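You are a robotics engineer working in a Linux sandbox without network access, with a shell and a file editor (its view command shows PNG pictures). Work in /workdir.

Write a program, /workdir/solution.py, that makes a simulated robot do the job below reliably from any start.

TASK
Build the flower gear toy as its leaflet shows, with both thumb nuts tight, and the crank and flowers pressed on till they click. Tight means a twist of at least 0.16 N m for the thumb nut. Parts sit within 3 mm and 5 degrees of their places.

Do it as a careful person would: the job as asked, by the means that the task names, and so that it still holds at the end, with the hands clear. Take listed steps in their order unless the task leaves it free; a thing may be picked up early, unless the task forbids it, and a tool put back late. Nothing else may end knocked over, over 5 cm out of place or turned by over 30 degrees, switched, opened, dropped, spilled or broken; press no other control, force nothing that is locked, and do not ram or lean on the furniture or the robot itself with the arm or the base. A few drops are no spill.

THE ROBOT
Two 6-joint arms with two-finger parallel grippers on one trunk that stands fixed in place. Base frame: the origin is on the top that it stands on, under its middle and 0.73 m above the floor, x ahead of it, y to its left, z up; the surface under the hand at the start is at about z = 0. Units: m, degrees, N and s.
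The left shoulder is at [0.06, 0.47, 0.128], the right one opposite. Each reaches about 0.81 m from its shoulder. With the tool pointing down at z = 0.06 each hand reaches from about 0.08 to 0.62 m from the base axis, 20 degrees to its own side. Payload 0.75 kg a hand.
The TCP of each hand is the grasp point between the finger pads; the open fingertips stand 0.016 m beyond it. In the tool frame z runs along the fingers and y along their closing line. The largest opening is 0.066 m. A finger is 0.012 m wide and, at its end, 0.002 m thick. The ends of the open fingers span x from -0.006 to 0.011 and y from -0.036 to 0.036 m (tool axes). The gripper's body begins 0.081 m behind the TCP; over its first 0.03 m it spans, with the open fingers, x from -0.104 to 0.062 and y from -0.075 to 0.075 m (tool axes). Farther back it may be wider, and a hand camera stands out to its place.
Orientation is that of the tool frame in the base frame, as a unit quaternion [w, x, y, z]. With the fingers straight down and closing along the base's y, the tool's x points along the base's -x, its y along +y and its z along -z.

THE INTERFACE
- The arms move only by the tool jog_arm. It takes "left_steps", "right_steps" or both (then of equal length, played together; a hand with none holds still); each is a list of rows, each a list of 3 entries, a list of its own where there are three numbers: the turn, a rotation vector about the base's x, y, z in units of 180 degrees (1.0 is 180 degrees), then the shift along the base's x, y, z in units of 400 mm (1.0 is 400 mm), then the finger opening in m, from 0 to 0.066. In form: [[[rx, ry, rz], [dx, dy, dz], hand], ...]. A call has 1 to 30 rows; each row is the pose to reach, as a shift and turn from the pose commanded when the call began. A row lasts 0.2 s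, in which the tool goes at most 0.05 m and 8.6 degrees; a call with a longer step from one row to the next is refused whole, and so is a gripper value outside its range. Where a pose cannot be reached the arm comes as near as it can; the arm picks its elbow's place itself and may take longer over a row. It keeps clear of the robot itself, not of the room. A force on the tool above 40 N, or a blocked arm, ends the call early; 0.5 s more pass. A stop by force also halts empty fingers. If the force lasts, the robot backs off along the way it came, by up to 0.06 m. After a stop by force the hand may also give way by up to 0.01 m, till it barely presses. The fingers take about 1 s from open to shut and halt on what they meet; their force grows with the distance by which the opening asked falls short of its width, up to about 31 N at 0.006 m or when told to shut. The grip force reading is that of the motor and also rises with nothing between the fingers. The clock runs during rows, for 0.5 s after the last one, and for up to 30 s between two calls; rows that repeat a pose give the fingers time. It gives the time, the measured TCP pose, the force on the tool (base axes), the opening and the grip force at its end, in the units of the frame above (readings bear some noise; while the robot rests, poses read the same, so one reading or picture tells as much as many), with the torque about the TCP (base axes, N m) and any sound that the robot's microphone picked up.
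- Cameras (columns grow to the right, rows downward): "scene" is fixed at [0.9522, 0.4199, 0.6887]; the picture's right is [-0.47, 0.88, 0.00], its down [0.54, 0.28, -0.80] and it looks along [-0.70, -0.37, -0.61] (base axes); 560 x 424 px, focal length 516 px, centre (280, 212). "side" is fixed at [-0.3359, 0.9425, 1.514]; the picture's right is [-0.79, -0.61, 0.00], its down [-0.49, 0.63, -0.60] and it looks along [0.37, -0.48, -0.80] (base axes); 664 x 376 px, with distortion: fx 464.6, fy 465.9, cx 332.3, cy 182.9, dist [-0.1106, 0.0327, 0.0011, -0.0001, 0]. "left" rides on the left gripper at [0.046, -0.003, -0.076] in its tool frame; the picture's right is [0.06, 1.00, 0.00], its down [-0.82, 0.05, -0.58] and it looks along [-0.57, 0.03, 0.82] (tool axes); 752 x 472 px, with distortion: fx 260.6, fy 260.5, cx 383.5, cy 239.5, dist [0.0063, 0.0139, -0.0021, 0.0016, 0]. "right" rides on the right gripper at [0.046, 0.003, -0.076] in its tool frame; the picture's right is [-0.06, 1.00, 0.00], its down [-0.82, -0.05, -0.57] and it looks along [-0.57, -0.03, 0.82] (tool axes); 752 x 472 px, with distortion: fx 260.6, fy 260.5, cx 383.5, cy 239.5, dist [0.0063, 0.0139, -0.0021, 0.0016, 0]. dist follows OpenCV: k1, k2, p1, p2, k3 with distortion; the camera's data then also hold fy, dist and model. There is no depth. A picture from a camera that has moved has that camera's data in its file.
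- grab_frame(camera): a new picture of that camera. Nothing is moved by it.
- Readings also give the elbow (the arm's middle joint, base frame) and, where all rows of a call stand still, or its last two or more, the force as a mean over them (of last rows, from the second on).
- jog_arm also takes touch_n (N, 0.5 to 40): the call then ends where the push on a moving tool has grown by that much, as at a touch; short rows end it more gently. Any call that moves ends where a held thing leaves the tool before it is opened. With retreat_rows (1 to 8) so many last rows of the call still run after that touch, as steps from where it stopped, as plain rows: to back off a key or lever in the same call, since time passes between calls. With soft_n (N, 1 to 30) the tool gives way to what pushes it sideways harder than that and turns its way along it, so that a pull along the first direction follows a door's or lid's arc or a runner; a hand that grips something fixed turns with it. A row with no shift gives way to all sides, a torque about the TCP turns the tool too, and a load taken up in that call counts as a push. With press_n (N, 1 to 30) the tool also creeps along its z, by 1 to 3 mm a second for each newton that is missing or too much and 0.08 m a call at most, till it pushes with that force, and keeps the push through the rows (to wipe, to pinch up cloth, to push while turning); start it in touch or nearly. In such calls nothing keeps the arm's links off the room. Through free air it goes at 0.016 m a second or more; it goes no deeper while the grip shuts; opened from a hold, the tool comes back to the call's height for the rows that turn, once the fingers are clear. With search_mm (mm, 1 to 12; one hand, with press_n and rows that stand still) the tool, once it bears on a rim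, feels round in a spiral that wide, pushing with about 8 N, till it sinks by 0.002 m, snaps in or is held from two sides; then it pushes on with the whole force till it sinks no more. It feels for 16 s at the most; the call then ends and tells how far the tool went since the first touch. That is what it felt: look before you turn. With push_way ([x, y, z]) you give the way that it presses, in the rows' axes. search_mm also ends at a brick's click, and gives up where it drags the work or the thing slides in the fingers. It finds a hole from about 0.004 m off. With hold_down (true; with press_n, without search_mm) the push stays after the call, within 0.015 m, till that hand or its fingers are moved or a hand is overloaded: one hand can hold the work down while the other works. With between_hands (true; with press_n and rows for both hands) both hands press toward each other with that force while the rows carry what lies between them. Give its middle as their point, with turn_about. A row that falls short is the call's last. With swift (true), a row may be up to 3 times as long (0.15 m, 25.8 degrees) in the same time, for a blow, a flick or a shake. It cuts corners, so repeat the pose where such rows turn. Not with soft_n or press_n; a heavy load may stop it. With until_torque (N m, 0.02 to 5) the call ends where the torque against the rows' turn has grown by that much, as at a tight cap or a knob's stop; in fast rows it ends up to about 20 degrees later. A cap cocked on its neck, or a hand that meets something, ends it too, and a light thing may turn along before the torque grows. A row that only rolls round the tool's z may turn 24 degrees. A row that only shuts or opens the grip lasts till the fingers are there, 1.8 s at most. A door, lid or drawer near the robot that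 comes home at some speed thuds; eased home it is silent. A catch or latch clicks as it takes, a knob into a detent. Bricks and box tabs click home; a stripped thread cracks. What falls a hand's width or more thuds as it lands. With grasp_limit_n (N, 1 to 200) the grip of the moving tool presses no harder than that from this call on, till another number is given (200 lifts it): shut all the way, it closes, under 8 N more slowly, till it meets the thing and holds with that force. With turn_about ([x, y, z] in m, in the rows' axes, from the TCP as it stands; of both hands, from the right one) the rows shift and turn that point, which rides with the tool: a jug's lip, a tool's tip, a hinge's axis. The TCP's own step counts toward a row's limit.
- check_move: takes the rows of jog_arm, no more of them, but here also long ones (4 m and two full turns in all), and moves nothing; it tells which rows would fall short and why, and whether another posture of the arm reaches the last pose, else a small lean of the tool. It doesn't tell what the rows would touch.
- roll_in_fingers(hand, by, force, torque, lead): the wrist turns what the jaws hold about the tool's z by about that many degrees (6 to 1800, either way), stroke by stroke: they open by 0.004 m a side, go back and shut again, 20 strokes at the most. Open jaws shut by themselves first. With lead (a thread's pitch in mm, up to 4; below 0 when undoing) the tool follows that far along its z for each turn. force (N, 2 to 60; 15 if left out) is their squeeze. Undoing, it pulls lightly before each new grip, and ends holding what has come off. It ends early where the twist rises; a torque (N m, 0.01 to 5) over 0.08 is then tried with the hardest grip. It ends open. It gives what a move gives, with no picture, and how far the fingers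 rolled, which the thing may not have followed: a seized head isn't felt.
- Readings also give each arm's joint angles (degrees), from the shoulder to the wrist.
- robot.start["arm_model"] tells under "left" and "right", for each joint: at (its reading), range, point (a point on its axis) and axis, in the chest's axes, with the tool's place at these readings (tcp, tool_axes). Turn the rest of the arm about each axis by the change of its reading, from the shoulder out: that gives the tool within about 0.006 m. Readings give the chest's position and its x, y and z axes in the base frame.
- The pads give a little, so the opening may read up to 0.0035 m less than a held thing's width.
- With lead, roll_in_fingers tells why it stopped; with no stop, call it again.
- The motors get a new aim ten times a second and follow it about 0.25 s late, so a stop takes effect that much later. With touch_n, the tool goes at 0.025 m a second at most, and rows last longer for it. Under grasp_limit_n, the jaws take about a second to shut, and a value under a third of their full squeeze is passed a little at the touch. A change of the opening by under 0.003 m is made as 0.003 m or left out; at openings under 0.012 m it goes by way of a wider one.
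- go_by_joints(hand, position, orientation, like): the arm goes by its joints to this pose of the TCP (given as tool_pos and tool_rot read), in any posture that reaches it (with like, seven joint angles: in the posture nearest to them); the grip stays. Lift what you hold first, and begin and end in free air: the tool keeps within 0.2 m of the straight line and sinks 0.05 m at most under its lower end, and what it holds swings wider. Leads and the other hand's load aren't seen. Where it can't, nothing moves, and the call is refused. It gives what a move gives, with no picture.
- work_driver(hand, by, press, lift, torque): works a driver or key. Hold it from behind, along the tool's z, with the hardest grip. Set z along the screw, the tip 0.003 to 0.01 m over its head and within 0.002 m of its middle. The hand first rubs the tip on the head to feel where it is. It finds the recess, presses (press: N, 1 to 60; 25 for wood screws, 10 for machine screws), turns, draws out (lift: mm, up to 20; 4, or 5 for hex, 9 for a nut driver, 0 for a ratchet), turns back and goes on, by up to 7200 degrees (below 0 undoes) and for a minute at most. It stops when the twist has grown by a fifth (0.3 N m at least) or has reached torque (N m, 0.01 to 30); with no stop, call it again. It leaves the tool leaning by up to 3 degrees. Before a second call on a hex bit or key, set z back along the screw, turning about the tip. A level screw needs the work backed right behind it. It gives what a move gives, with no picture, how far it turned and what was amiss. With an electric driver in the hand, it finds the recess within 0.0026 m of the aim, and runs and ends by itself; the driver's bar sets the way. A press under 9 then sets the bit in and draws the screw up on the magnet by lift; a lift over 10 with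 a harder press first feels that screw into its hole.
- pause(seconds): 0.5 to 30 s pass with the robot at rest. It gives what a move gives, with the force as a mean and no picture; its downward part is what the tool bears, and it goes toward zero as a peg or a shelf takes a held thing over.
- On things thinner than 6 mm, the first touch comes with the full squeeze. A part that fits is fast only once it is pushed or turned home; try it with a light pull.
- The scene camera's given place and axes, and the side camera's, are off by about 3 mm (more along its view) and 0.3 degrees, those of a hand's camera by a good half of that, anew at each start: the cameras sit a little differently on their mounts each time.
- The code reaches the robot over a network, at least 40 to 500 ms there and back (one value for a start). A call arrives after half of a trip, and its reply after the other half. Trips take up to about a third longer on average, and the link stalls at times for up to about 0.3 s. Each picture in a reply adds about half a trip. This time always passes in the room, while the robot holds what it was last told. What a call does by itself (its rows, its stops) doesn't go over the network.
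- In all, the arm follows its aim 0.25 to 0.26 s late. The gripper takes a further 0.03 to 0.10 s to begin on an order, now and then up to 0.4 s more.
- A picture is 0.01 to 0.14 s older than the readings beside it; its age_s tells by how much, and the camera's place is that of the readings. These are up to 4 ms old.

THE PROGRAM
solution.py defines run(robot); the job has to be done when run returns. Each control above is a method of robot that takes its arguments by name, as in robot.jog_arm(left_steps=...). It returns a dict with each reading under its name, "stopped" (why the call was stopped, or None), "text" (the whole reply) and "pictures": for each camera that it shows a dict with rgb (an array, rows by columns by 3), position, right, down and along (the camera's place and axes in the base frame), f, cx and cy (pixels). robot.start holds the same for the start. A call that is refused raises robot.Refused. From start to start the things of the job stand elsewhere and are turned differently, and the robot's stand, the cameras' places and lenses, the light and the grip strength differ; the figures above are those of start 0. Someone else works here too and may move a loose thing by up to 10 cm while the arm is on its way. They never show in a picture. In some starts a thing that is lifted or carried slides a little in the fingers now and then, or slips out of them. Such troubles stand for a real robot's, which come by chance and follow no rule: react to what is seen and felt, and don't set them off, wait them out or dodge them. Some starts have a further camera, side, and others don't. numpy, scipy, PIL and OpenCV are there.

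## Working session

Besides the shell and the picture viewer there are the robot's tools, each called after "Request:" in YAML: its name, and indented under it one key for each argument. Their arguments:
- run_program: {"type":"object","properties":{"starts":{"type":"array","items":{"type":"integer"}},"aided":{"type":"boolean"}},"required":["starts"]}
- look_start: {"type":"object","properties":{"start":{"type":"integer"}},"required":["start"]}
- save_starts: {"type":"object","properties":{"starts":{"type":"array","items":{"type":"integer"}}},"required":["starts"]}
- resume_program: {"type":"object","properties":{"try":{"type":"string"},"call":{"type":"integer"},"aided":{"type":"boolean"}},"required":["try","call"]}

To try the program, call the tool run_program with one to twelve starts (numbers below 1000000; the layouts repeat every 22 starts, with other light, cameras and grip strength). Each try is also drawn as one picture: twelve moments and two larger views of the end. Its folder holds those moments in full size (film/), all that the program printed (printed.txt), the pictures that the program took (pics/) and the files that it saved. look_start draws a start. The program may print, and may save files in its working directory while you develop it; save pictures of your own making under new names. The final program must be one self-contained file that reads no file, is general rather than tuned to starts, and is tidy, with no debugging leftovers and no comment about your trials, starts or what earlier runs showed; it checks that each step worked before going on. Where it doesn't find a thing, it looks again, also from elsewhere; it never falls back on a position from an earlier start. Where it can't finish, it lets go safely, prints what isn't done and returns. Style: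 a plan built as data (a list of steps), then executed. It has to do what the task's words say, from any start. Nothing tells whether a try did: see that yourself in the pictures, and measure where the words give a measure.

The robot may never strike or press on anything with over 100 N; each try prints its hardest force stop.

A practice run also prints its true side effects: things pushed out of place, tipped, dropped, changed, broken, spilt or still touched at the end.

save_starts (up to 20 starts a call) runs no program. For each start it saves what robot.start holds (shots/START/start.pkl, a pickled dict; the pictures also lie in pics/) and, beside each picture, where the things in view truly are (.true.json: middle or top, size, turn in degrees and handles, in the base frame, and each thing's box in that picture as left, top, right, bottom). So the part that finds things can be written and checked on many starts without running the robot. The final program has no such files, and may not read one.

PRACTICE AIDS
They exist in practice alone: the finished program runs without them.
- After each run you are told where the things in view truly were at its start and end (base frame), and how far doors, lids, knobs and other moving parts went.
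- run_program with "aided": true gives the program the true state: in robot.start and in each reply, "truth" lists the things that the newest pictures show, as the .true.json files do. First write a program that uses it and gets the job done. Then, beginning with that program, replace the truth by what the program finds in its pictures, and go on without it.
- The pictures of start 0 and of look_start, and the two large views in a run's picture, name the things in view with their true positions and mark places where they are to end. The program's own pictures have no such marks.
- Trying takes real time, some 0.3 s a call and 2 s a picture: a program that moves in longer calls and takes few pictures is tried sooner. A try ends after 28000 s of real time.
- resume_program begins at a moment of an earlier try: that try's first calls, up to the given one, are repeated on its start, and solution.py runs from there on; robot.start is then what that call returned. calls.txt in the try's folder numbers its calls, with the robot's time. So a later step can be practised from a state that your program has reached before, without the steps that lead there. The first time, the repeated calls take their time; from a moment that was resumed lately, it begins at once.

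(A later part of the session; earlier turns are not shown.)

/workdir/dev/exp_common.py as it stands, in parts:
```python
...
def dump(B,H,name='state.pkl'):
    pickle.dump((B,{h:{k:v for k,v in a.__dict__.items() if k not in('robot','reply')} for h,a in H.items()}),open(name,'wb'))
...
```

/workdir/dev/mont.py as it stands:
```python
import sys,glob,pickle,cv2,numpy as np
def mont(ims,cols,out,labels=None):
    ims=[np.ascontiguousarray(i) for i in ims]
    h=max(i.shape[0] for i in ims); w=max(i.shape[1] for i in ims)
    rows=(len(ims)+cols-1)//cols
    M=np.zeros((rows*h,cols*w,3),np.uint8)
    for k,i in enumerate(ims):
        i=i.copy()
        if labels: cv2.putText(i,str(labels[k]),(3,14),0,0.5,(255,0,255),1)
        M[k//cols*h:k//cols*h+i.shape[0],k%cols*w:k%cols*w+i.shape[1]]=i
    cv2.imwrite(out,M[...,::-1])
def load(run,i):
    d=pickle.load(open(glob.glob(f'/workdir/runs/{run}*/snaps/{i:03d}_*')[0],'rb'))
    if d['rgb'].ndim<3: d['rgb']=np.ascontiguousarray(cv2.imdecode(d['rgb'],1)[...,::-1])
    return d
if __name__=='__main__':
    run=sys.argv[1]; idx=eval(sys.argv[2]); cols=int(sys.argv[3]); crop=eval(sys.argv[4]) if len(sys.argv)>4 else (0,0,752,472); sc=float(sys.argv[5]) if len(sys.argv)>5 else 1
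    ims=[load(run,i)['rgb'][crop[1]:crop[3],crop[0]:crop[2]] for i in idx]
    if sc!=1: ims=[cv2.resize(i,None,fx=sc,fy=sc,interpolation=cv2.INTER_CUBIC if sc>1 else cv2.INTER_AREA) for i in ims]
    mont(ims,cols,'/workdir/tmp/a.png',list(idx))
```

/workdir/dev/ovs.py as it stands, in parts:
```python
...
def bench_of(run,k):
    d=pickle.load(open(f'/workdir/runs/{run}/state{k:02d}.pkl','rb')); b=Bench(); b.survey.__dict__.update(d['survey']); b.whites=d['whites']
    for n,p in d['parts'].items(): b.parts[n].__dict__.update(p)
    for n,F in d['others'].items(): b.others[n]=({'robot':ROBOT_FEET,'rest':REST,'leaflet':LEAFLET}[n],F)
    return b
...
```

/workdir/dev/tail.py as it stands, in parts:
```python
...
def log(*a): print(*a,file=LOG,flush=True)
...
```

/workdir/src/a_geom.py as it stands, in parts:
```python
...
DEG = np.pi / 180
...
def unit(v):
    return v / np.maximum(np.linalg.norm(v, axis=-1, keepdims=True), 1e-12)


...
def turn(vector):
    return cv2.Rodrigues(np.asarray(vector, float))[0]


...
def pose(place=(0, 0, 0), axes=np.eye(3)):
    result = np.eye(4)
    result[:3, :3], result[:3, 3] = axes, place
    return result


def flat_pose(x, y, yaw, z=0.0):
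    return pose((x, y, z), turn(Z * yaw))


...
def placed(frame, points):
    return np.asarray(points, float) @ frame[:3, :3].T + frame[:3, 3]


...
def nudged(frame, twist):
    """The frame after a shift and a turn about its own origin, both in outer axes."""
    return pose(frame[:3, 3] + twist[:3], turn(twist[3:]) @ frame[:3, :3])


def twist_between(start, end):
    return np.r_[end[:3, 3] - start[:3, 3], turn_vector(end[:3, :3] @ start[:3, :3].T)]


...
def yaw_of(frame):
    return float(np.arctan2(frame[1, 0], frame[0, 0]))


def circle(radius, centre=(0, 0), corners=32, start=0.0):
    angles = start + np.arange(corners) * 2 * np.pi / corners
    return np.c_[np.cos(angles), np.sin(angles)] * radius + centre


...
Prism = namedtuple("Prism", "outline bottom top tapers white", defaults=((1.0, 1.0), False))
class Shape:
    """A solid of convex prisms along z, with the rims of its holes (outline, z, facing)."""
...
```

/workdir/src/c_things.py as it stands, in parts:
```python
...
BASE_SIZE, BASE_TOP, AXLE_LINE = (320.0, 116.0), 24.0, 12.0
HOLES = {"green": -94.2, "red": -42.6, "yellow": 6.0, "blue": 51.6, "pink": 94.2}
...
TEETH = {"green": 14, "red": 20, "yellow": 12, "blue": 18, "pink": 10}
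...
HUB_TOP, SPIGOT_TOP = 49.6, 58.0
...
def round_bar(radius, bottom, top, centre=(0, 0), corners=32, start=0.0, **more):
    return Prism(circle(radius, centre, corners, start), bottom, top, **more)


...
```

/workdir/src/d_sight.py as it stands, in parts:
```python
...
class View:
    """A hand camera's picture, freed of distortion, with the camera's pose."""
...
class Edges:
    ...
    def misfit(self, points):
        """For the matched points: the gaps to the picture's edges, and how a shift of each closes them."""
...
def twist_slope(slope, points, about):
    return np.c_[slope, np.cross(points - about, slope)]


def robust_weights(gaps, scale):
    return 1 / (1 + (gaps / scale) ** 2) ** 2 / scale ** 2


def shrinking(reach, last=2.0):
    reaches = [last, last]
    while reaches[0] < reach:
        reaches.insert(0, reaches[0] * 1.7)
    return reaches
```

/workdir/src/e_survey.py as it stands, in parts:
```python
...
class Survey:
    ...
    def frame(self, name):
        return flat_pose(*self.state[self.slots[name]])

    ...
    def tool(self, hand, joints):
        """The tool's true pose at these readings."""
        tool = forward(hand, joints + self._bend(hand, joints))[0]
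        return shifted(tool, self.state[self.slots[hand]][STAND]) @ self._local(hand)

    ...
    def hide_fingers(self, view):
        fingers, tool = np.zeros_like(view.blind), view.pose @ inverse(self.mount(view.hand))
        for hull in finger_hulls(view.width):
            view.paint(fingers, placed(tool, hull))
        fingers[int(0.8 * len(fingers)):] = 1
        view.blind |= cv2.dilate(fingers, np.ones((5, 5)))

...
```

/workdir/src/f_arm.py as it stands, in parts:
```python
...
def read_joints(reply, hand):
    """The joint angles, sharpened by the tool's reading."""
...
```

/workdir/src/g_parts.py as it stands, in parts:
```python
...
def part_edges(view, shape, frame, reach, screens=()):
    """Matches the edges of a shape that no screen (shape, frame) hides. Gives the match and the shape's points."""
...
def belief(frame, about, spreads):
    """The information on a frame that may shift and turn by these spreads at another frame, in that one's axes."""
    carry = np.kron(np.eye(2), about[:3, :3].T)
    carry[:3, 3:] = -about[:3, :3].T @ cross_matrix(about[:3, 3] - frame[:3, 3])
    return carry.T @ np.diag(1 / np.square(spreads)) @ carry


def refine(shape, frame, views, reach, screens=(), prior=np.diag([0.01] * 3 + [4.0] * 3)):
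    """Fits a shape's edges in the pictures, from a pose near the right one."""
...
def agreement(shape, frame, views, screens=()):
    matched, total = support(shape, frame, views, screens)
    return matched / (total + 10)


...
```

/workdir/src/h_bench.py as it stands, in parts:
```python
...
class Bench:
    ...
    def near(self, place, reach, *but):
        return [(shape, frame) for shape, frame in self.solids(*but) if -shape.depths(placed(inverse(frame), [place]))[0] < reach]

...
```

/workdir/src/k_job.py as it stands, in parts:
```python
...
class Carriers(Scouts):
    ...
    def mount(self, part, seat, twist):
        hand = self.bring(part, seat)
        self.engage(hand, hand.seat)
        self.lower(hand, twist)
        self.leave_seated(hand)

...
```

View /workdir/tmp/a.png

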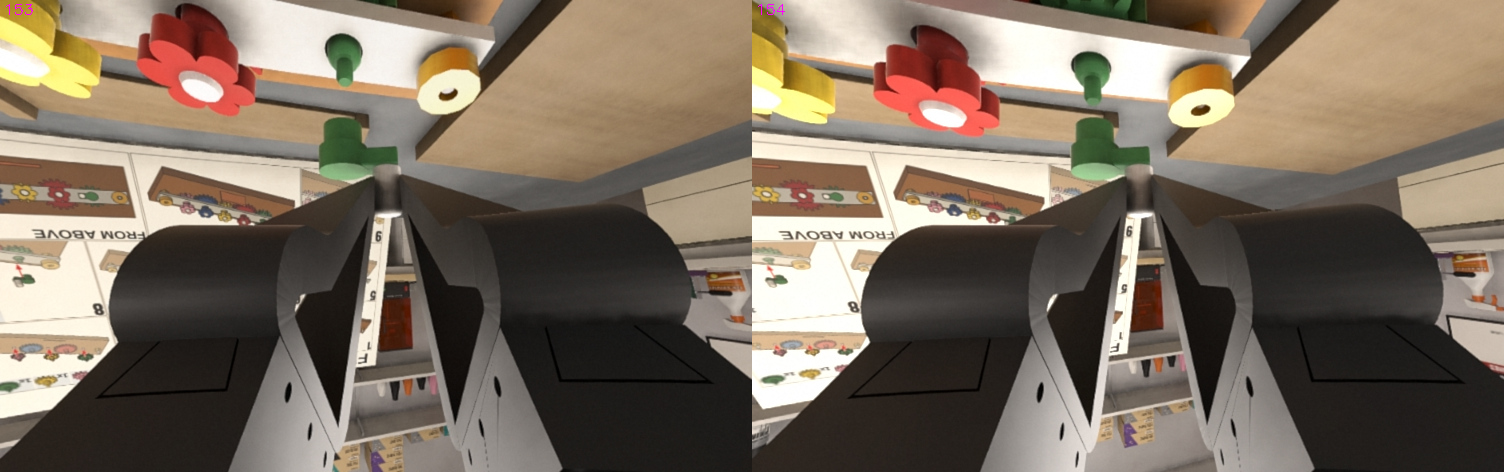

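```bash
cd /workdir/dev; cat > t_scatter.py <<'E'
import re,glob,sys,pickle; sys.path.insert(0,'/workdir/src')
from k_job import *
rows=[]
for d in sorted(sum([glob.glob('/workdir/runs/%s*'%p) for p in sys.argv[1:]],[])):
    run=d.split('/')[-1]; txt=open(d+'/log.txt').read(); cur=None; step=None
    for l in txt.split('\n'):
        if l.startswith('STEP'): step=l.split(' call')[0][5:]
        if l.startswith(' leg'): cur=dict(run=run,step=step,leg=l,p=[],look=None); rows.append(cur)
        m=re.match(r'  look (\d+)',l)
        if m: last=int(m.group(1))
        if l.startswith('  peck') and cur:
            a,b=[np.array(x.split(),float) for x in re.findall(r'\[(.*?)\]',l)[:2]]; cur['p'].append(b[:2]-a); cur['look']=last
out=[]
for r in rows:
    if not r['p']: continue
    d=pickle.load(open(glob.glob('/workdir/runs/%s/snaps/%03d_*'%(r['run'],r['look']))[0],'rb'))
    q=d['read'][d['cam']+'_joint angles']; p=np.array(r['p']); tilt=int(re.findall(r'tilt(\d+)',r['leg'])[1])
    out.append((q[3],len(p),np.sqrt((p**2).sum(1).mean()),tilt,r['step'],r['run']))
for kind in ('axle','gear','strip','nut','flower','crank','sign'):
    o=[x for x in out if kind in x[4]]
    print(kind,len(o),'pecks',np.bincount([x[1] for x in o]))
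    for lo,hi in ((0,35),(35,45),(45,55),(55,70),(70,90),(90,180)):
        s=[x for x in o if lo<=x[0]<hi]
        if s: print('   elbow',lo,hi,'n',len(s),'mean pecks %.1f'%np.mean([x[1] for x in s]),'rms %.2f'%np.sqrt(np.mean([x[2]**2 for x in s])),'tilt %.0f'%np.mean([x[3] for x in s]))
for x in out:
    if x[1]>4: print(x)
E
python3 t_scatter.py 031 033
```

```text
axle 70 pecks [ 0 62  5  2  0  0  0  0  0  0  0  0  0  0  1]
   elbow 0 35 n 8 mean pecks 1.1 rms 0.53 tilt 10
   elbow 35 45 n 22 mean pecks 1.8 rms 0.86 tilt 12
   elbow 45 55 n 9 mean pecks 1.1 rms 0.76 tilt 0
   elbow 55 70 n 14 mean pecks 1.1 rms 0.79 tilt 0
   elbow 70 90 n 16 mean pecks 1.1 rms 0.94 tilt 0
   elbow 90 180 n 1 mean pecks 1.0 rms 0.56 tilt 0
gear 74 pecks [ 0 53  9  4  0  0  0  0  0  1  0  3  0  0  2  0  2]
   elbow 0 35 n 13 mean pecks 4.2 rms 1.46 tilt 11
   elbow 35 45 n 16 mean pecks 2.9 rms 1.57 tilt 10
   elbow 45 55 n 7 mean pecks 2.4 rms 1.61 tilt 0
   elbow 55 70 n 10 mean pecks 3.5 rms 1.47 tilt 0
   elbow 70 90 n 24 mean pecks 1.1 rms 1.79 tilt 1
   elbow 90 180 n 4 mean pecks 1.2 rms 1.59 tilt 0
strip 13 pecks [ 0 13]
   elbow 55 70 n 4 mean pecks 1.0 rms 1.36 tilt 0
   elbow 70 90 n 9 mean pecks 1.0 rms 1.31 tilt 0
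nut 23 pecks [ 0 15  4  2  2]
   elbow 70 90 n 3 mean pecks 2.3 rms 1.85 tilt 0
   elbow 90 180 n 20 mean pecks 1.5 rms 1.40 tilt 0
flower 40 pecks [ 0 18  7  4  6  3  0  2]
   elbow 35 45 n 1 mean pecks 7.0 rms 1.69 tilt 0
   elbow 45 55 n 3 mean pecks 2.0 rms 1.14 tilt 0
   elbow 55 70 n 6 mean pecks 2.8 rms 1.56 tilt 0
   elbow 70 90 n 19 mean pecks 2.2 rms 1.36 tilt 2
   elbow 90 180 n 11 mean pecks 2.4 rms 1.36 tilt 16
crank 11 pecks [0 3 6 1 0 0 0 0 0 0 0 0 1]
   elbow 35 45 n 1 mean pecks 12.0 rms 0.74 tilt 39
   elbow 45 55 n 1 mean pecks 3.0 rms 1.57 tilt 40
   elbow 55 70 n 6 mean pecks 1.7 rms 1.76 tilt 42
   elbow 70 90 n 3 mean pecks 1.7 rms 1.52 tilt 45
sign 9 pecks [0 3 2 0 0 1 0 0 1 0 0 0 0 0 0 1 0 0 0 0 0 0 0 0 0 0 0 0 0 0 0 0 0 0 0 0 0
 0 0 0 0 0 0 0 0 0 0 1]
   elbow 45 55 n 1 mean pecks 47.0 rms 2.29 tilt 9
   elbow 55 70 n 1 mean pecks 8.0 rms 1.42 tilt 9
   elbow 70 90 n 7 mean pecks 3.9 rms 1.72 tilt 8
(39.6, 12, np.float64(0.7415130927142599), 39, "20 fit_cap ['crank', 'green']", '031_start45')
(67.3, 8, np.float64(1.417678560182103), 9, '21 fit_sign []', '031_start45')
(109.6, 7, np.float64(0.921210383912693), 39, "19 fit_cap ['pink flower', 'pink']", '031_start47')
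(71.1, 15, np.float64(1.036256081606601), 0, '21 fit_sign []', '031_start47')
(23.0, 9, np.float64(1.1029304400348898), 0, "7 fit_gear ['blue']", '031_start50')
(57.5, 11, np.float64(1.3072976985856253), 0, "9 fit_gear ['yellow']", '031_start50')
(42.0, 7, np.float64(1.6923736500632984), 0, "17 fit_cap ['red flower', 'red']", '031_start50')
(89.6, 5, np.float64(2.137671630536365), 0, "19 fit_cap ['pink flower', 'pink']", '031_start50')
(45.3, 47, np.float64(2.294989454386377), 9, '21 fit_sign []', '031_start50')
(28.3, 14, np.float64(1.5977238273780074), 19, "10 fit_gear ['pink']", '033_start51')
(36.1, 16, np.float64(1.3452648438132915), 19, "10 fit_gear ['pink']", '033_start52')
(55.5, 5, np.float64(1.3714299107136316), 0, "15 fit_cap ['red flower', 'red']", '033_start52')
(64.6, 14, np.float64(1.2886288393925869), 0, "6 fit_gear ['red']", '033_start54')
(41.9, 11, np.float64(1.5509234785648314), 19, "10 fit_gear ['pink']", '033_start55')
(31.1, 16, np.float64(1.3689548933401714), 9, "7 fit_gear ['blue']", '033_start56')
(49.6, 11, np.float64(1.2829724010352608), 0, "9 fit_gear ['yellow']", '033_start56')
(87.7, 5, np.float64(1.564199475770274), 29, "15 fit_cap ['red flower', 'red']", '033_start56')
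(84.0, 5, np.float64(1.1919731540601073), 9, '19 fit_sign []', '033_start56')
(40.2, 14, np.float64(1.179082573141387), 9, "4 fit_axle ['blue']", '033_start66')
```

```bash
cd /workdir/dev; cat pecks.py bias.py; python3 pecks.py 8 031 033 | cut -c1-260 | head -80
```

```text
import re,glob,sys
least=int(sys.argv[1])
for d in sorted(sum((glob.glob(f'/workdir/runs/{r}*') for r in sys.argv[2:]),[])):
    for blk in open(d+'/log.txt').read().split('STEP ')[1:]:
        if blk.count('  peck')>=least and 'sign' not in blk[:20] and 'GAVE' not in blk and 'axle' not in blk[:20]:
            print(d[-11:],blk.split('\n')[0][:44],[l for l in blk.split('\n') if l.startswith(' leg')][-1][4:].split('from')[0],re.findall(r'to .*\] (tilt\d+ yaw-?\d+)',blk)[-1])
            P=re.findall(r'peck \[(.*?)\] \[(.*?)\]',blk); L=re.findall(r'look (\d+).*\n.*held.*\n  peck',blk)
            print('    looks',L[0],L[-1],' '.join('(%.1f,%.1f,%.0f)'%tuple(map(float,p[1].split()[:3])) for p in P))
import re,glob,sys,collections,numpy as np
np.set_printoptions(precision=2,suppress=True,linewidth=200)
R=collections.defaultdict(list)
for d in sorted(sum((glob.glob(f'/workdir/runs/{r}*') for r in sys.argv[1:]),[])):
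    for blk in open(d+'/log.txt').read().split('STEP ')[1:]:
        h=blk.split('\n')[0]
        if 'GAVE' in blk or 'peck' not in blk or 'sign' in h: continue
        k=h.split()[1]+' '+(h.split("'")[1] if 'gear' in h or 'crank' in h else '')
        tilt,yaw=map(float,re.findall(r'to .*\] tilt(\d+) yaw(-?\d+)',blk)[-1]); yaw*=np.pi/180
        last=blk[blk.rindex(' leg '):]
        P=[np.array(p.split(),float) for p in re.findall(r'peck \[.*?\] \[(.*?)\]',last)]
        D=[np.array(p.split(),float) for p in re.findall(r'(?:down|pressed) \[(.*?)\]',last)]
        H=[np.array(p.split(),float) for p in re.findall(r'held [\d.]+ \[(.*?)\]',last)]
        S=[np.array(p.split(),float) for p in re.findall(r'seated [\d.]+ \[(.*?)\]',last)]
        if not D or not S: continue
        rot=lambda v:np.array([v[0]*np.cos(yaw)+v[1]*np.sin(yaw),-v[0]*np.sin(yaw)+v[1]*np.cos(yaw),v[2]])
        R[k].append(np.r_[len(P),rot(P[-1])[:2],rot(D[-1]),np.sum(H,0)[[0,2,4]] if H else (0,0,0),rot(S[0]),np.mean([p[2] for p in P[:-1]]) if len(P)>1 else np.nan])
print('n, hit fwd,side, down fwd,side,z, held x,z,pitch, seated fwd,side,z, miss z')
for k,v in R.items(): v=np.array(v); print('%-18s'%k,len(v),np.nanmean(v,0),'\n',' '*20,np.nanstd(v,0))
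031_start45 20 fit_cap ['crank', 'green'] call 490 t 101  right hold 11.0  tilt45 yaw5
    looks 131 148 (0.7,-0.3,7) (-1.6,0.2,7) (0.0,0.2,7) (-0.1,0.1,7) (-0.9,-1.1,7) (0.6,1.6,7) (-0.2,-0.6,7) (2.0,0.1,7) (-0.1,0.2,7) (0.9,-1.7,7) (-1.2,1.7,7) (0.8,1.8,7) (0.7,-0.1,8) (-0.5,-1.6,1)
031_start50 7 fit_gear ['blue'] call 150 t 287.7 real 28  left hold 14.0  tilt0 yaw12
    looks 52 60 (-0.7,-0.3,20) (0.7,-1.4,20) (0.3,-0.3,20) (0.3,0.8,20) (-0.1,-0.8,20) (-0.9,1.1,20) (1.2,1.1,20) (-1.0,0.2,20) (-0.3,1.0,10)
031_start50 9 fit_gear ['yellow'] call 204 t 390.0 real   left hold 14.0  tilt0 yaw-13
    looks 68 78 (0.6,-0.6,20) (-0.0,-0.6,20) (-0.3,-0.4,21) (0.2,0.5,21) (-0.3,1.1,21) (-1.8,0.4,21) (-0.3,0.6,21) (2.8,0.2,21) (-0.6,0.2,21) (2.2,-0.6,20) (-0.9,0.9,14)
033_start51 10 fit_gear ['pink'] call 239 t 452.3 real 5  left hold 14.0  tilt19 yaw-49
    looks 82 95 (1.3,-1.5,22) (1.2,-0.3,21) (2.0,-2.3,21) (0.5,-2.0,21) (-1.1,0.7,21) (-0.9,0.3,22) (-0.1,-0.8,21) (-0.4,0.9,22) (1.0,0.8,21) (-0.5,0.0,21) (0.1,-1.8,21) (-2.9,-0.9,21) (-0.1,-0.2,21) (-0.7,3.5,16)
033_start52 10 fit_gear ['pink'] call 213 t 417.3 real 5  left hold 14.0  tilt19 yaw-56
    looks 85 116 (-0.3,-2.4,21) (0.1,0.1,21) (-0.2,-2.3,21) (0.7,-0.3,21) (0.8,0.7,21) (-1.7,-1.2,21) (-0.7,0.7,22) (-0.1,-0.8,21) (-0.3,2.1,22) (-1.0,-1.1,22) (1.8,0.2,21) (-1.9,1.8,22) (-3.4,0.6,22) (-0.1,0.1,21) (1.1,-1.6,21) (1.9,1.8,21) (-1.6,1.4,13)
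033_start54 6 fit_gear ['red'] call 138 t 238.6 real 297  left hold 14.0  tilt0 yaw-21
    looks 50 63 (0.3,-1.2,20) (1.4,-0.9,20) (0.5,-0.6,20) (-0.1,0.1,20) (-0.7,0.7,20) (0.0,0.6,20) (-0.5,-0.0,20) (0.2,0.3,20) (-1.5,-0.9,20) (-0.2,0.7,20) (0.6,1.0,20) (2.8,1.5,20) (-0.9,1.1,20) (-1.4,1.1,11)
033_start55 10 fit_gear ['pink'] call 214 t 412.8 real 5  left hold 14.0  tilt19 yaw-50
    looks 73 83 (1.8,-1.3,21) (0.4,-2.6,21) (0.9,0.6,21) (0.1,-1.6,21) (-0.0,-0.8,21) (-0.8,1.0,21) (-0.2,-1.7,21) (-0.1,0.3,21) (0.0,-1.2,21) (-1.4,0.5,21) (-0.3,2.7,12)
033_start56 7 fit_gear ['blue'] call 162 t 285.9 real 34  left hold 14.0  tilt9 yaw-19
    looks 58 73 (0.9,-0.7,20) (0.1,-0.3,20) (1.3,-0.2,20) (-0.2,0.5,20) (-0.7,-0.3,20) (-0.9,1.2,20) (0.2,-0.1,20) (0.4,0.3,20) (0.1,-0.6,20) (-0.2,-1.4,20) (-0.6,0.8,20) (1.3,1.6,20) (-0.1,-0.1,20) (-1.7,-0.9,20) (-1.9,1.2,20) (-1.0,0.8,10)
033_start56 9 fit_gear ['yellow'] call 237 t 404.2 real   left hold 14.0  tilt0 yaw-14
    looks 81 91 (0.5,-0.3,21) (0.7,-0.6,21) (0.0,-0.3,21) (0.3,-0.2,21) (-0.3,0.3,21) (-0.4,0.4,21) (0.3,0.8,21) (-0.9,-0.6,20) (-1.2,1.0,21) (-0.0,1.3,20) (-1.4,1.2,11)
```

```bash
cd /workdir/dev; cat > t_bloom.py <<'E'
import re,glob,collections
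from ovs import *
import i_plan,k_job,h_bench
def refine2(shape, frame, views, reach, screens, prior, sb, inner):
    start, bloom = frame, 0.0
    for reach in shrinking(reach):
        matches = [part_edges(view, shape, frame, reach, screens) for view in views]
        for _ in range(3):
            information=np.zeros((7,7)); information[:6,:6]=prior; information[6,6]=1/sb**2
            pull=np.r_[prior @ twist_between(frame, start),0]
            for edges, points in matches:
                gaps, slope, at = edges.misfit(placed(frame, points))
                o=edges.outer[edges.found]*1.0
                rows = np.c_[twist_slope(slope, at, frame[:3, 3]),o]
                weights = np.minimum(edges.strength / 25, 1) * np.where(edges.outer, 1, inner)
                weighted = rows.T * robust_weights(gaps-bloom*o, reach / 2.5) * weights[edges.found]
                information += weighted @ rows
                pull += weighted @ gaps
            s=np.linalg.solve(information, pull); frame = nudged(frame, s[:6]); bloom=s[6]
    return frame,bloom
R=collections.defaultdict(list)
for d in sorted(glob.glob('/workdir/runs/03[13]_*')):
    run=d.split('/')[-1]
    for blk in open(d+'/log.txt').read().split('STEP ')[1:]:
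        h=blk.split('\n')[0]
        if 'fit_gear' not in h or 'GAVE' in blk: continue
        k=int(h.split()[0]); col=h.split("'")[1]; i=int(re.findall(r'look (\d+).*\n  seated',blk)[-1])
        b=bench_of(run,k+1); p=b.parts[col+' gear']; dd=load(run,i); S=b.survey
        v=View(dd['cam'],dd,read_joints(dd['read'],dd['cam']),dd['read'][dd['cam']+'_width']*1000); v.pose=S.tool(v.hand,v.joints)@S.mount(v.hand); S.hide_fingers(v)
        F=S.frame('base')@flat_pose(HOLES[col],AXLE_LINE,yaw_of(p.local),BASE_TOP)
        c=unit((v.eye-F[:3,3])*[1,1,0]); A=np.array([c,np.cross(Z,c),Z])
        out=[]
        for sb,sz in ((1e-3,1.0),(0.5,1.0),(1e-3,0.2)):
            G,bl=refine2(p.kind.shape,F,[v],4,b.near(p.middle,50,p),belief(F,pose(p.middle),np.r_[1.5,1.5,sz,1*DEG,1*DEG,3*DEG]),sb,0.5)
            out+=list(A@(G-F)[:3,3])+[bl]*(sb>0.1)
        R[col].append(out)
for k,v in R.items(): v=np.array(v); print('%-8s'%k,len(v),v.mean(0),'\n',' '*10,v.std(0))
E
python3 t_bloom.py
```

```text
red      14 [ 0.42 -0.2   0.54  0.12 -0.19 -0.29  0.42  0.36 -0.21  0.24] 
            [0.41 0.51 0.13 0.42 0.51 0.22 0.06 0.41 0.52 0.06]
blue     13 [ 0.53 -0.07  0.61  0.17 -0.06 -0.18  0.36  0.43 -0.07  0.31] 
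            [0.39 0.36 0.2  0.4  0.37 0.11 0.06 0.39 0.36 0.1 ]
green    13 [ 0.34 -0.3   0.52  0.01 -0.28 -0.5   0.39  0.24 -0.32  0.15] 
            [0.33 0.38 0.19 0.35 0.38 0.18 0.04 0.35 0.39 0.06]
yellow   13 [ 0.48 -0.03  1.01  0.1  -0.04 -0.11  0.37  0.24 -0.03  0.24] 
            [0.4  0.4  0.24 0.39 0.39 0.18 0.04 0.36 0.41 0.06]
pink     13 [ 0.41  0.12  1.05 -0.03  0.12  0.24  0.27 -0.05  0.13  0.24] 
            [0.48 0.37 0.18 0.42 0.37 0.22 0.03 0.48 0.37 0.06]
```

```bash
cd /workdir/dev; python3 - <<'E'
s=open('t_bloom.py').read()
s=s.replace("if 'fit_gear' not in h or 'GAVE' in blk: continue","if 'fit_cap' not in h or 'GAVE' in blk or 'seated' not in blk: continue")
s=s.replace("col=h.split(\"'\")[1];","nm=h.split(\"'\")[1]; col=h.split(\"'\")[3];").replace("b.parts[col+' gear']","b.parts[nm]").replace("yaw_of(p.local),BASE_TOP)","yaw_of(p.local),HUB_TOP)").replace("R[col]","R[nm]").replace("%-8s","%-14s").replace("' '*10","' '*16")
open('t_bloom2.py','w').write(s)
E
python3 t_bloom2.py; python3 bias.py 031 033
```

```text
blue flower    10 [ 0.65  0.39  0.33  0.95  0.38  1.03 -0.24  0.58  0.38  0.1 ] 
                  [0.53 0.46 0.3  0.59 0.46 0.34 0.06 0.61 0.46 0.11]
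red flower     10 [ 0.7   0.53  0.3   1.    0.53  0.95 -0.23  0.63  0.53  0.09] 
                  [0.56 0.76 0.29 0.57 0.76 0.36 0.08 0.6  0.76 0.09]
yellow flower  10 [ 0.61  0.25  0.67  0.78  0.25  1.05 -0.12  0.45  0.23  0.21] 
                  [0.37 0.4  0.14 0.39 0.4  0.16 0.03 0.37 0.41 0.04]
pink flower    10 [ 1.26  0.11  0.38  1.45  0.11  0.52 -0.09  1.24  0.11  0.06] 
                  [0.52 0.48 0.67 0.65 0.5  0.69 0.08 0.89 0.49 0.22]
crank          10 [ 0.    0.66  0.44 -0.21  0.65  0.28  0.07 -0.39  0.66  0.19] 
                  [0.62 0.74 0.36 0.64 0.74 0.36 0.04 0.77 0.75 0.12]
n, hit fwd,side, down fwd,side,z, held x,z,pitch, seated fwd,side,z, miss z
fit_axle           70 [ 1.31 -0.35  0.19 -0.08 -0.01 -0.93  0.    0.    0.   -0.32 -0.08 -0.6  12.7 ] 
                      [1.58 0.63 0.25 1.09 0.34 0.79 0.   0.   0.   0.29 0.74 0.38 0.68]
fit_gear red       14 [ 2.07 -1.14  1.06 -0.38  0.33  0.33 -0.68 -0.18 -0.43 -0.5   0.2   0.73 19.85] 
                      [3.35 0.49 0.49 0.46 0.35 0.13 0.46 0.28 0.66 0.4  0.49 0.09 0.07]
fit_gear blue      13 [ 2.92 -0.67  0.76 -0.29  0.26  0.51 -0.47  0.01 -0.48 -0.4  -0.02  0.76 20.05] 
                      [4.32 0.52 0.51 0.57 0.49 0.29 0.52 1.23 0.7  0.38 0.28 0.13 0.09]
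fit_gear green     13 [ 1.23 -1.02  0.87 -0.36  0.28  0.4  -0.62 -0.46 -0.19 -0.38  0.28  0.71 19.73] 
                      [0.42 0.54 0.56 0.46 0.37 0.17 0.54 0.44 0.35 0.38 0.38 0.11 0.14]
fit_gear yellow    13 [ 2.54 -1.18  0.81 -0.37  0.1   1.29  0.19 -0.75  0.27 -0.51 -0.06  1.41 20.6 ] 
                      [3.61 0.48 0.38 0.33 0.31 0.19 0.69 0.72 1.46 0.41 0.43 0.22 0.02]
fit_gear pink      13 [ 3.54 -1.63  0.31 -0.44  0.03  1.39  0.55 -0.8  -0.24 -0.48 -0.03  1.22 21.  ] 
                      [3.93 0.69 0.98 0.49 0.36 0.24 0.85 0.47 0.95 0.24 0.26 0.14 0.22]
fit_strip          13 [ 1.   -0.73  0.65 -0.3   0.61  0.73 -0.48 -1.4  -0.08 -0.76  0.41  1.07   nan] 
                      [0.   0.36 0.82 0.41 0.59 0.25 0.59 0.81 0.12 0.46 0.51 0.18  nan]
fit_cap            40 [ 2.42 -0.81 -0.42 -0.76 -0.41  0.29 -0.43  0.18 -0.03 -0.49 -0.21  0.6   8.35] 
                      [1.7  0.49 0.72 0.54 0.63 0.63 0.69 0.64 0.6  0.41 0.59 0.44 0.57]
fit_cap crank      10 [ 1.8  -0.55 -0.66 -0.55 -0.66  0.77 -0.63 -0.84  0.36  0.58 -0.5   0.86  7.61] 
                      [0.6  0.94 0.95 0.94 0.95 0.52 0.53 1.06 1.48 0.48 0.68 0.35 0.33]/workdir/dev/bias.py:19: RuntimeWarning: Mean of empty slice
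  for k,v in R.items(): v=np.array(v); print('%-18s'%k,len(v),np.nanmean(v,0),'\n',' '*20,np.nanstd(v,0))
numpy/lib/_nanfunctions_impl.py:2015: RuntimeWarning: Degrees of freedom <= 0 for slice.
  var = nanvar(a, axis=axis, dtype=dtype, out=out, ddof=ddof,
```

```bash
cd /workdir/dev; cat > t_dims.py <<'E'
import re,glob,collections
from ovs import *
data=[]
for d in sorted(glob.glob('/workdir/runs/03[13]_*')):
    run=d.split('/')[-1]
    for blk in open(d+'/log.txt').read().split('STEP ')[1:]:
        h=blk.split('\n')[0]
        if not ('fit_gear' in h or 'flower' in h) or 'GAVE' in blk: continue
        k=int(h.split()[0]); col=h.split("'")[-2]; i=int(re.findall(r'look (\d+).*\n  seated',blk)[-1])
        b=bench_of(run,k+1); p=b.parts[col+(' gear' if 'gear' in h else ' flower')]; dd=load(run,i); S=b.survey
        v=View(dd['cam'],dd,read_joints(dd['read'],dd['cam']),dd['read'][dd['cam']+'_width']*1000); v.pose=S.tool(v.hand,v.joints)@S.mount(v.hand); S.hide_fingers(v)
        F=S.frame('base')@flat_pose(HOLES[col],AXLE_LINE,yaw_of(p.local),BASE_TOP if 'gear' in h else HUB_TOP)
        data.append((p.name,v,F,b.near(p.middle,50,p),p.middle,S.frame('base')))
pickle.dump(data,open('/workdir/tmp/seated.pkl','wb'))
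E
python3 t_dims.py; cat > t_dims2.py <<'E'
from ovs import *
import collections
data=pickle.load(open('/workdir/tmp/seated.pkl','rb'))
def gear(teeth,root=3.75,w0=1.8,w1=2.0,w2=0.85,tip=2.5,face=10,hub=7,mid=0.2):
    pitch = 1.5 * teeth
    flank = np.array([[pitch - 4.2, w0], [pitch - mid, w1], [pitch + tip, w2]])
    tooth = np.r_[flank * [1, -1], flank[::-1]]
    return Shape([round_bar(pitch - root, 0, face), round_bar(hub, face, 23.2), round_bar(hub, 23.2, 25.6, tapers=(1, 0.66)),
                  round_bar(3.2, 25.6, 33), round_bar(3.2, 33, 34, tapers=(1, 0.76))]
                 + [Prism(tooth @ turn(Z * k * 2 * np.pi / teeth)[:2, :2].T, 0, face) for k in range(teeth)], [(circle(3.2), 0, -1)])
def flower(stem=7.4,z0=9.5,z1=18.7,r=6,R=10.7,top=22,dome=6.4,tap=0.78):
    return Shape([round_bar(stem, 0, z0), round_bar(9, z0, z1, corners=6), round_bar(dome, z1, top, tapers=(1, tap), white=True)]
                    + [round_bar(r, z0, z1, centre, 20) for centre in circle(R, corners=6)], [(circle(3.4), 0, -1)])
def test(what,**kw):
    shapes={c:gear(t,**kw) for c,t in TEETH.items()} if what=='gear' else dict.fromkeys(TEETH,flower(**kw)); out=[]
    for n,v,F,scr,mid,B in data:
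        if what not in n: continue
        sh=shapes[n.split()[0]]; c=unit((v.eye-F[:3,3])*[1,1,0]); A=np.array([c,np.cross(Z,c),Z])
        G=refine(sh,F,[v],3,scr,belief(F,pose(mid),np.r_[1.5,1.5,1,1*DEG,1*DEG,3*DEG]))
        out.append(np.r_[A@(G-F)[:3,3],agreement(sh,G,[v],scr)*10,(G-F)[:2,3]@B[:2,:2],c[:2]@B[:2,:2]])
    out=np.array(out); print(what,kw,out.mean(0)[:6],out.std(0)[:6]); return out
if __name__=='__main__':
  for what in ('gear','flower'):
    o=test(what); A=np.zeros((len(o),2,3)); A[:,:,0]=o[:,6:8]; A[:,0,1]=A[:,1,2]=1
    print('toward camera, base u, base v',np.linalg.lstsq(A.reshape(-1,3),o[:,4:6].ravel(),rcond=None)[0],'c spread',o[:,6:8].mean(0),o[:,6:8].std(0))
  for kw in (dict(root=3.5),dict(w0=2.1),dict(w1=2.3),dict(w2=1.1),dict(tip=2.8),dict(face=10.4),dict(hub=7.2),dict(w1=2.25,w2=1.05,tip=2.7,w0=2.0,root=3.6)): test('gear',**kw)
  for kw in (dict(stem=7.1),dict(z0=10),dict(z0=9),dict(z1=18.2),dict(z1=19.2),dict(r=5.8),dict(R=10.4),dict(R=11,r=5.6),dict(top=21.5),dict(top=22.5),dict(dome=6.1)): test('flower',**kw)
E
python3 t_dims2.py
```

```text
gear {} [ 0.44 -0.1   0.74  6.26 -0.24 -0.37] [0.42 0.44 0.29 0.45 0.48 0.37]
toward camera, base u, base v [ 0.34 -0.14 -0.05] c spread [-0.31 -0.92] [0.21 0.1 ]
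flower {} [ 0.79  0.3   0.41  7.25  0.63 -0.48] [0.55 0.54 0.44 0.83 0.49 0.67]
toward camera, base u, base v [0.91 0.34 0.28] c spread [ 0.32 -0.83] [0.22 0.4 ]
gear {'root': 3.5} [ 0.38 -0.1   0.5   6.06 -0.23 -0.32] [0.42 0.44 0.32 0.44 0.48 0.38]
gear {'w0': 2.1} [ 0.45 -0.09  0.81  6.54 -0.24 -0.38] [0.42 0.44 0.27 0.43 0.48 0.37]
gear {'w1': 2.3} [ 0.33 -0.1   0.46  6.61 -0.21 -0.27] [0.42 0.44 0.27 0.43 0.47 0.37]
gear {'w2': 1.1} [ 0.28 -0.09  0.43  6.27 -0.18 -0.23] [0.41 0.44 0.26 0.44 0.47 0.37]
gear {'tip': 2.8} [ 0.01 -0.11 -0.13  6.05 -0.11  0.02] [0.41 0.44 0.3  0.47 0.47 0.37]
gear {'face': 10.4} [ 0.47 -0.1   0.45  6.31 -0.27 -0.39] [0.43 0.44 0.35 0.44 0.49 0.38]
gear {'hub': 7.2} [ 0.42 -0.09  0.72  6.16 -0.22 -0.36] [0.42 0.45 0.27 0.43 0.49 0.38]
gear {'w1': 2.25, 'w2': 1.05, 'tip': 2.7, 'w0': 2.0, 'root': 3.6} [-0.1  -0.09 -0.49  6.75 -0.06  0.11] [0.42 0.44 0.3  0.41 0.48 0.38]
flower {'stem': 7.1} [ 0.79  0.3   0.42  7.26  0.63 -0.48] [0.56 0.54 0.44 0.83 0.49 0.68]
flower {'z0': 10} [ 0.99  0.3   0.57  7.22  0.7  -0.61] [0.68 0.54 0.39 0.83 0.53 0.83]
flower {'z0': 9} [ 0.6   0.3   0.28  7.14  0.56 -0.38] [0.46 0.55 0.49 0.82 0.47 0.53]
flower {'z1': 18.2} [ 0.95  0.31  0.97  7.27  0.69 -0.56] [0.68 0.54 0.38 0.83 0.53 0.83]
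flower {'z1': 19.2} [ 0.65  0.3  -0.11  6.97  0.59 -0.35] [0.57 0.55 0.45 1.08 0.48 0.66]
flower {'r': 5.8} [ 1.35  0.28  1.62  7.33  0.79 -0.91] [0.69 0.54 0.68 0.89 0.55 0.95]
flower {'R': 10.4} [ 1.45  0.28  1.8   7.    0.82 -1.  ] [0.72 0.54 0.72 0.84 0.57 1.  ]
flower {'R': 11, 'r': 5.6} [ 1.25  0.28  1.4   7.03  0.76 -0.83] [0.65 0.48 0.71 1.06 0.49 0.89]
flower {'top': 21.5} [ 0.78  0.3   0.42  7.22  0.63 -0.48] [0.56 0.55 0.44 0.82 0.49 0.67]
flower {'top': 22.5} [ 0.77  0.3   0.38  7.25  0.62 -0.46] [0.55 0.54 0.42 0.83 0.49 0.67]
flower {'dome': 6.1} [ 0.79  0.3   0.44  6.87  0.63 -0.48] [0.55 0.53 0.46 0.81 0.48 0.66]
```

```bash
cd /workdir/dev; cat > t_dims3.py <<'E'
from t_dims2 import *
import io,contextlib
what=sys.argv[1]
P=dict(root=3.7,w0=2.1,w1=2.2,w2=0.9,tip=2.55,face=10,hub=7,mid=0.2) if what=='gear' else dict(stem=7.4,z0=9.3,z1=18.6,r=6.0,R=10.7,top=22,dome=6.4,tap=0.78)
def f(P):
    with contextlib.redirect_stdout(io.StringIO()): o=test(what,**P).mean(0)
    return o[3]-1.0*(o[0]**2+o[2]**2),o[:4]
best=f(P); print(P,best)
for step in (0.2,0.2,0.1,0.1):
    for k in P:
        for s in (1,-1):
            moved=False
            while True:
                Q=dict(P); Q[k]=round(P[k]+s*step*(0.3 if k=='tap' else 2 if k=='mid' else 1),3); r=f(Q)
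                if r[0]>best[0]+0.005: P,best,moved=Q,r,True
                else: break
            if moved: break
    print(P,best,flush=True)
E
(timeout 560 python3 t_dims3.py gear > ../tmp/g.txt &  timeout 560 python3 t_dims3.py flower > ../tmp/f.txt; wait); cat ../tmp/g.txt ../tmp/f.txt
```

```text
{'root': 3.7, 'w0': 2.1, 'w1': 2.2, 'w2': 0.9, 'tip': 2.55, 'face': 10, 'hub': 7, 'mid': 0.2} (np.float64(6.638185222394499), array([ 0.27, -0.09,  0.35,  6.83]))
{'root': 3.7, 'w0': 2.3, 'w1': 2.2, 'w2': 1.1, 'tip': 2.55, 'face': 10, 'hub': 7, 'mid': 0.2} (np.float64(6.80068542564364), array([ 0.11, -0.08,  0.01,  6.81]))
{'root': 3.7, 'w0': 2.3, 'w1': 2.2, 'w2': 1.1, 'tip': 2.55, 'face': 10, 'hub': 7, 'mid': 0.2} (np.float64(6.80068542564364), array([ 0.11, -0.08,  0.01,  6.81]))
{'root': 3.7, 'w0': 2.3, 'w1': 2.2, 'w2': 1.1, 'tip': 2.55, 'face': 10, 'hub': 7, 'mid': 0.2} (np.float64(6.80068542564364), array([ 0.11, -0.08,  0.01,  6.81]))
{'root': 3.7, 'w0': 2.3, 'w1': 2.2, 'w2': 1.1, 'tip': 2.55, 'face': 10, 'hub': 7, 'mid': 0.2} (np.float64(6.80068542564364), array([ 0.11, -0.08,  0.01,  6.81]))
{'stem': 7.4, 'z0': 9.3, 'z1': 18.6, 'r': 6.0, 'R': 10.7, 'top': 22, 'dome': 6.4, 'tap': 0.78} (np.float64(6.484817241091101), array([0.73, 0.3 , 0.47, 7.24]))
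{'stem': 7.4, 'z0': 8.9, 'z1': 18.8, 'r': 6.0, 'R': 10.7, 'top': 22.8, 'dome': 6.4, 'tap': 0.84} (np.float64(6.8273401777527445), array([0.46, 0.31, 0.06, 7.04]))
{'stem': 7.4, 'z0': 9.1, 'z1': 18.8, 'r': 6.0, 'R': 10.7, 'top': 21.4, 'dome': 6.4, 'tap': 0.84} (np.float64(7.083691106572337), array([0.56, 0.3 , 0.18, 7.43]))
{'stem': 7.4, 'z0': 9.1, 'z1': 18.9, 'r': 6.0, 'R': 10.8, 'top': 21.3, 'dome': 6.5, 'tap': 0.84} (np.float64(7.179231782212418), array([ 0.34,  0.31, -0.44,  7.49]))
{'stem': 7.4, 'z0': 9.5, 'z1': 18.7, 'r': 6.0, 'R': 10.8, 'top': 21.3, 'dome': 6.5, 'tap': 0.84} (np.float64(7.328755808507219), array([ 0.53,  0.31, -0.13,  7.62]))
```

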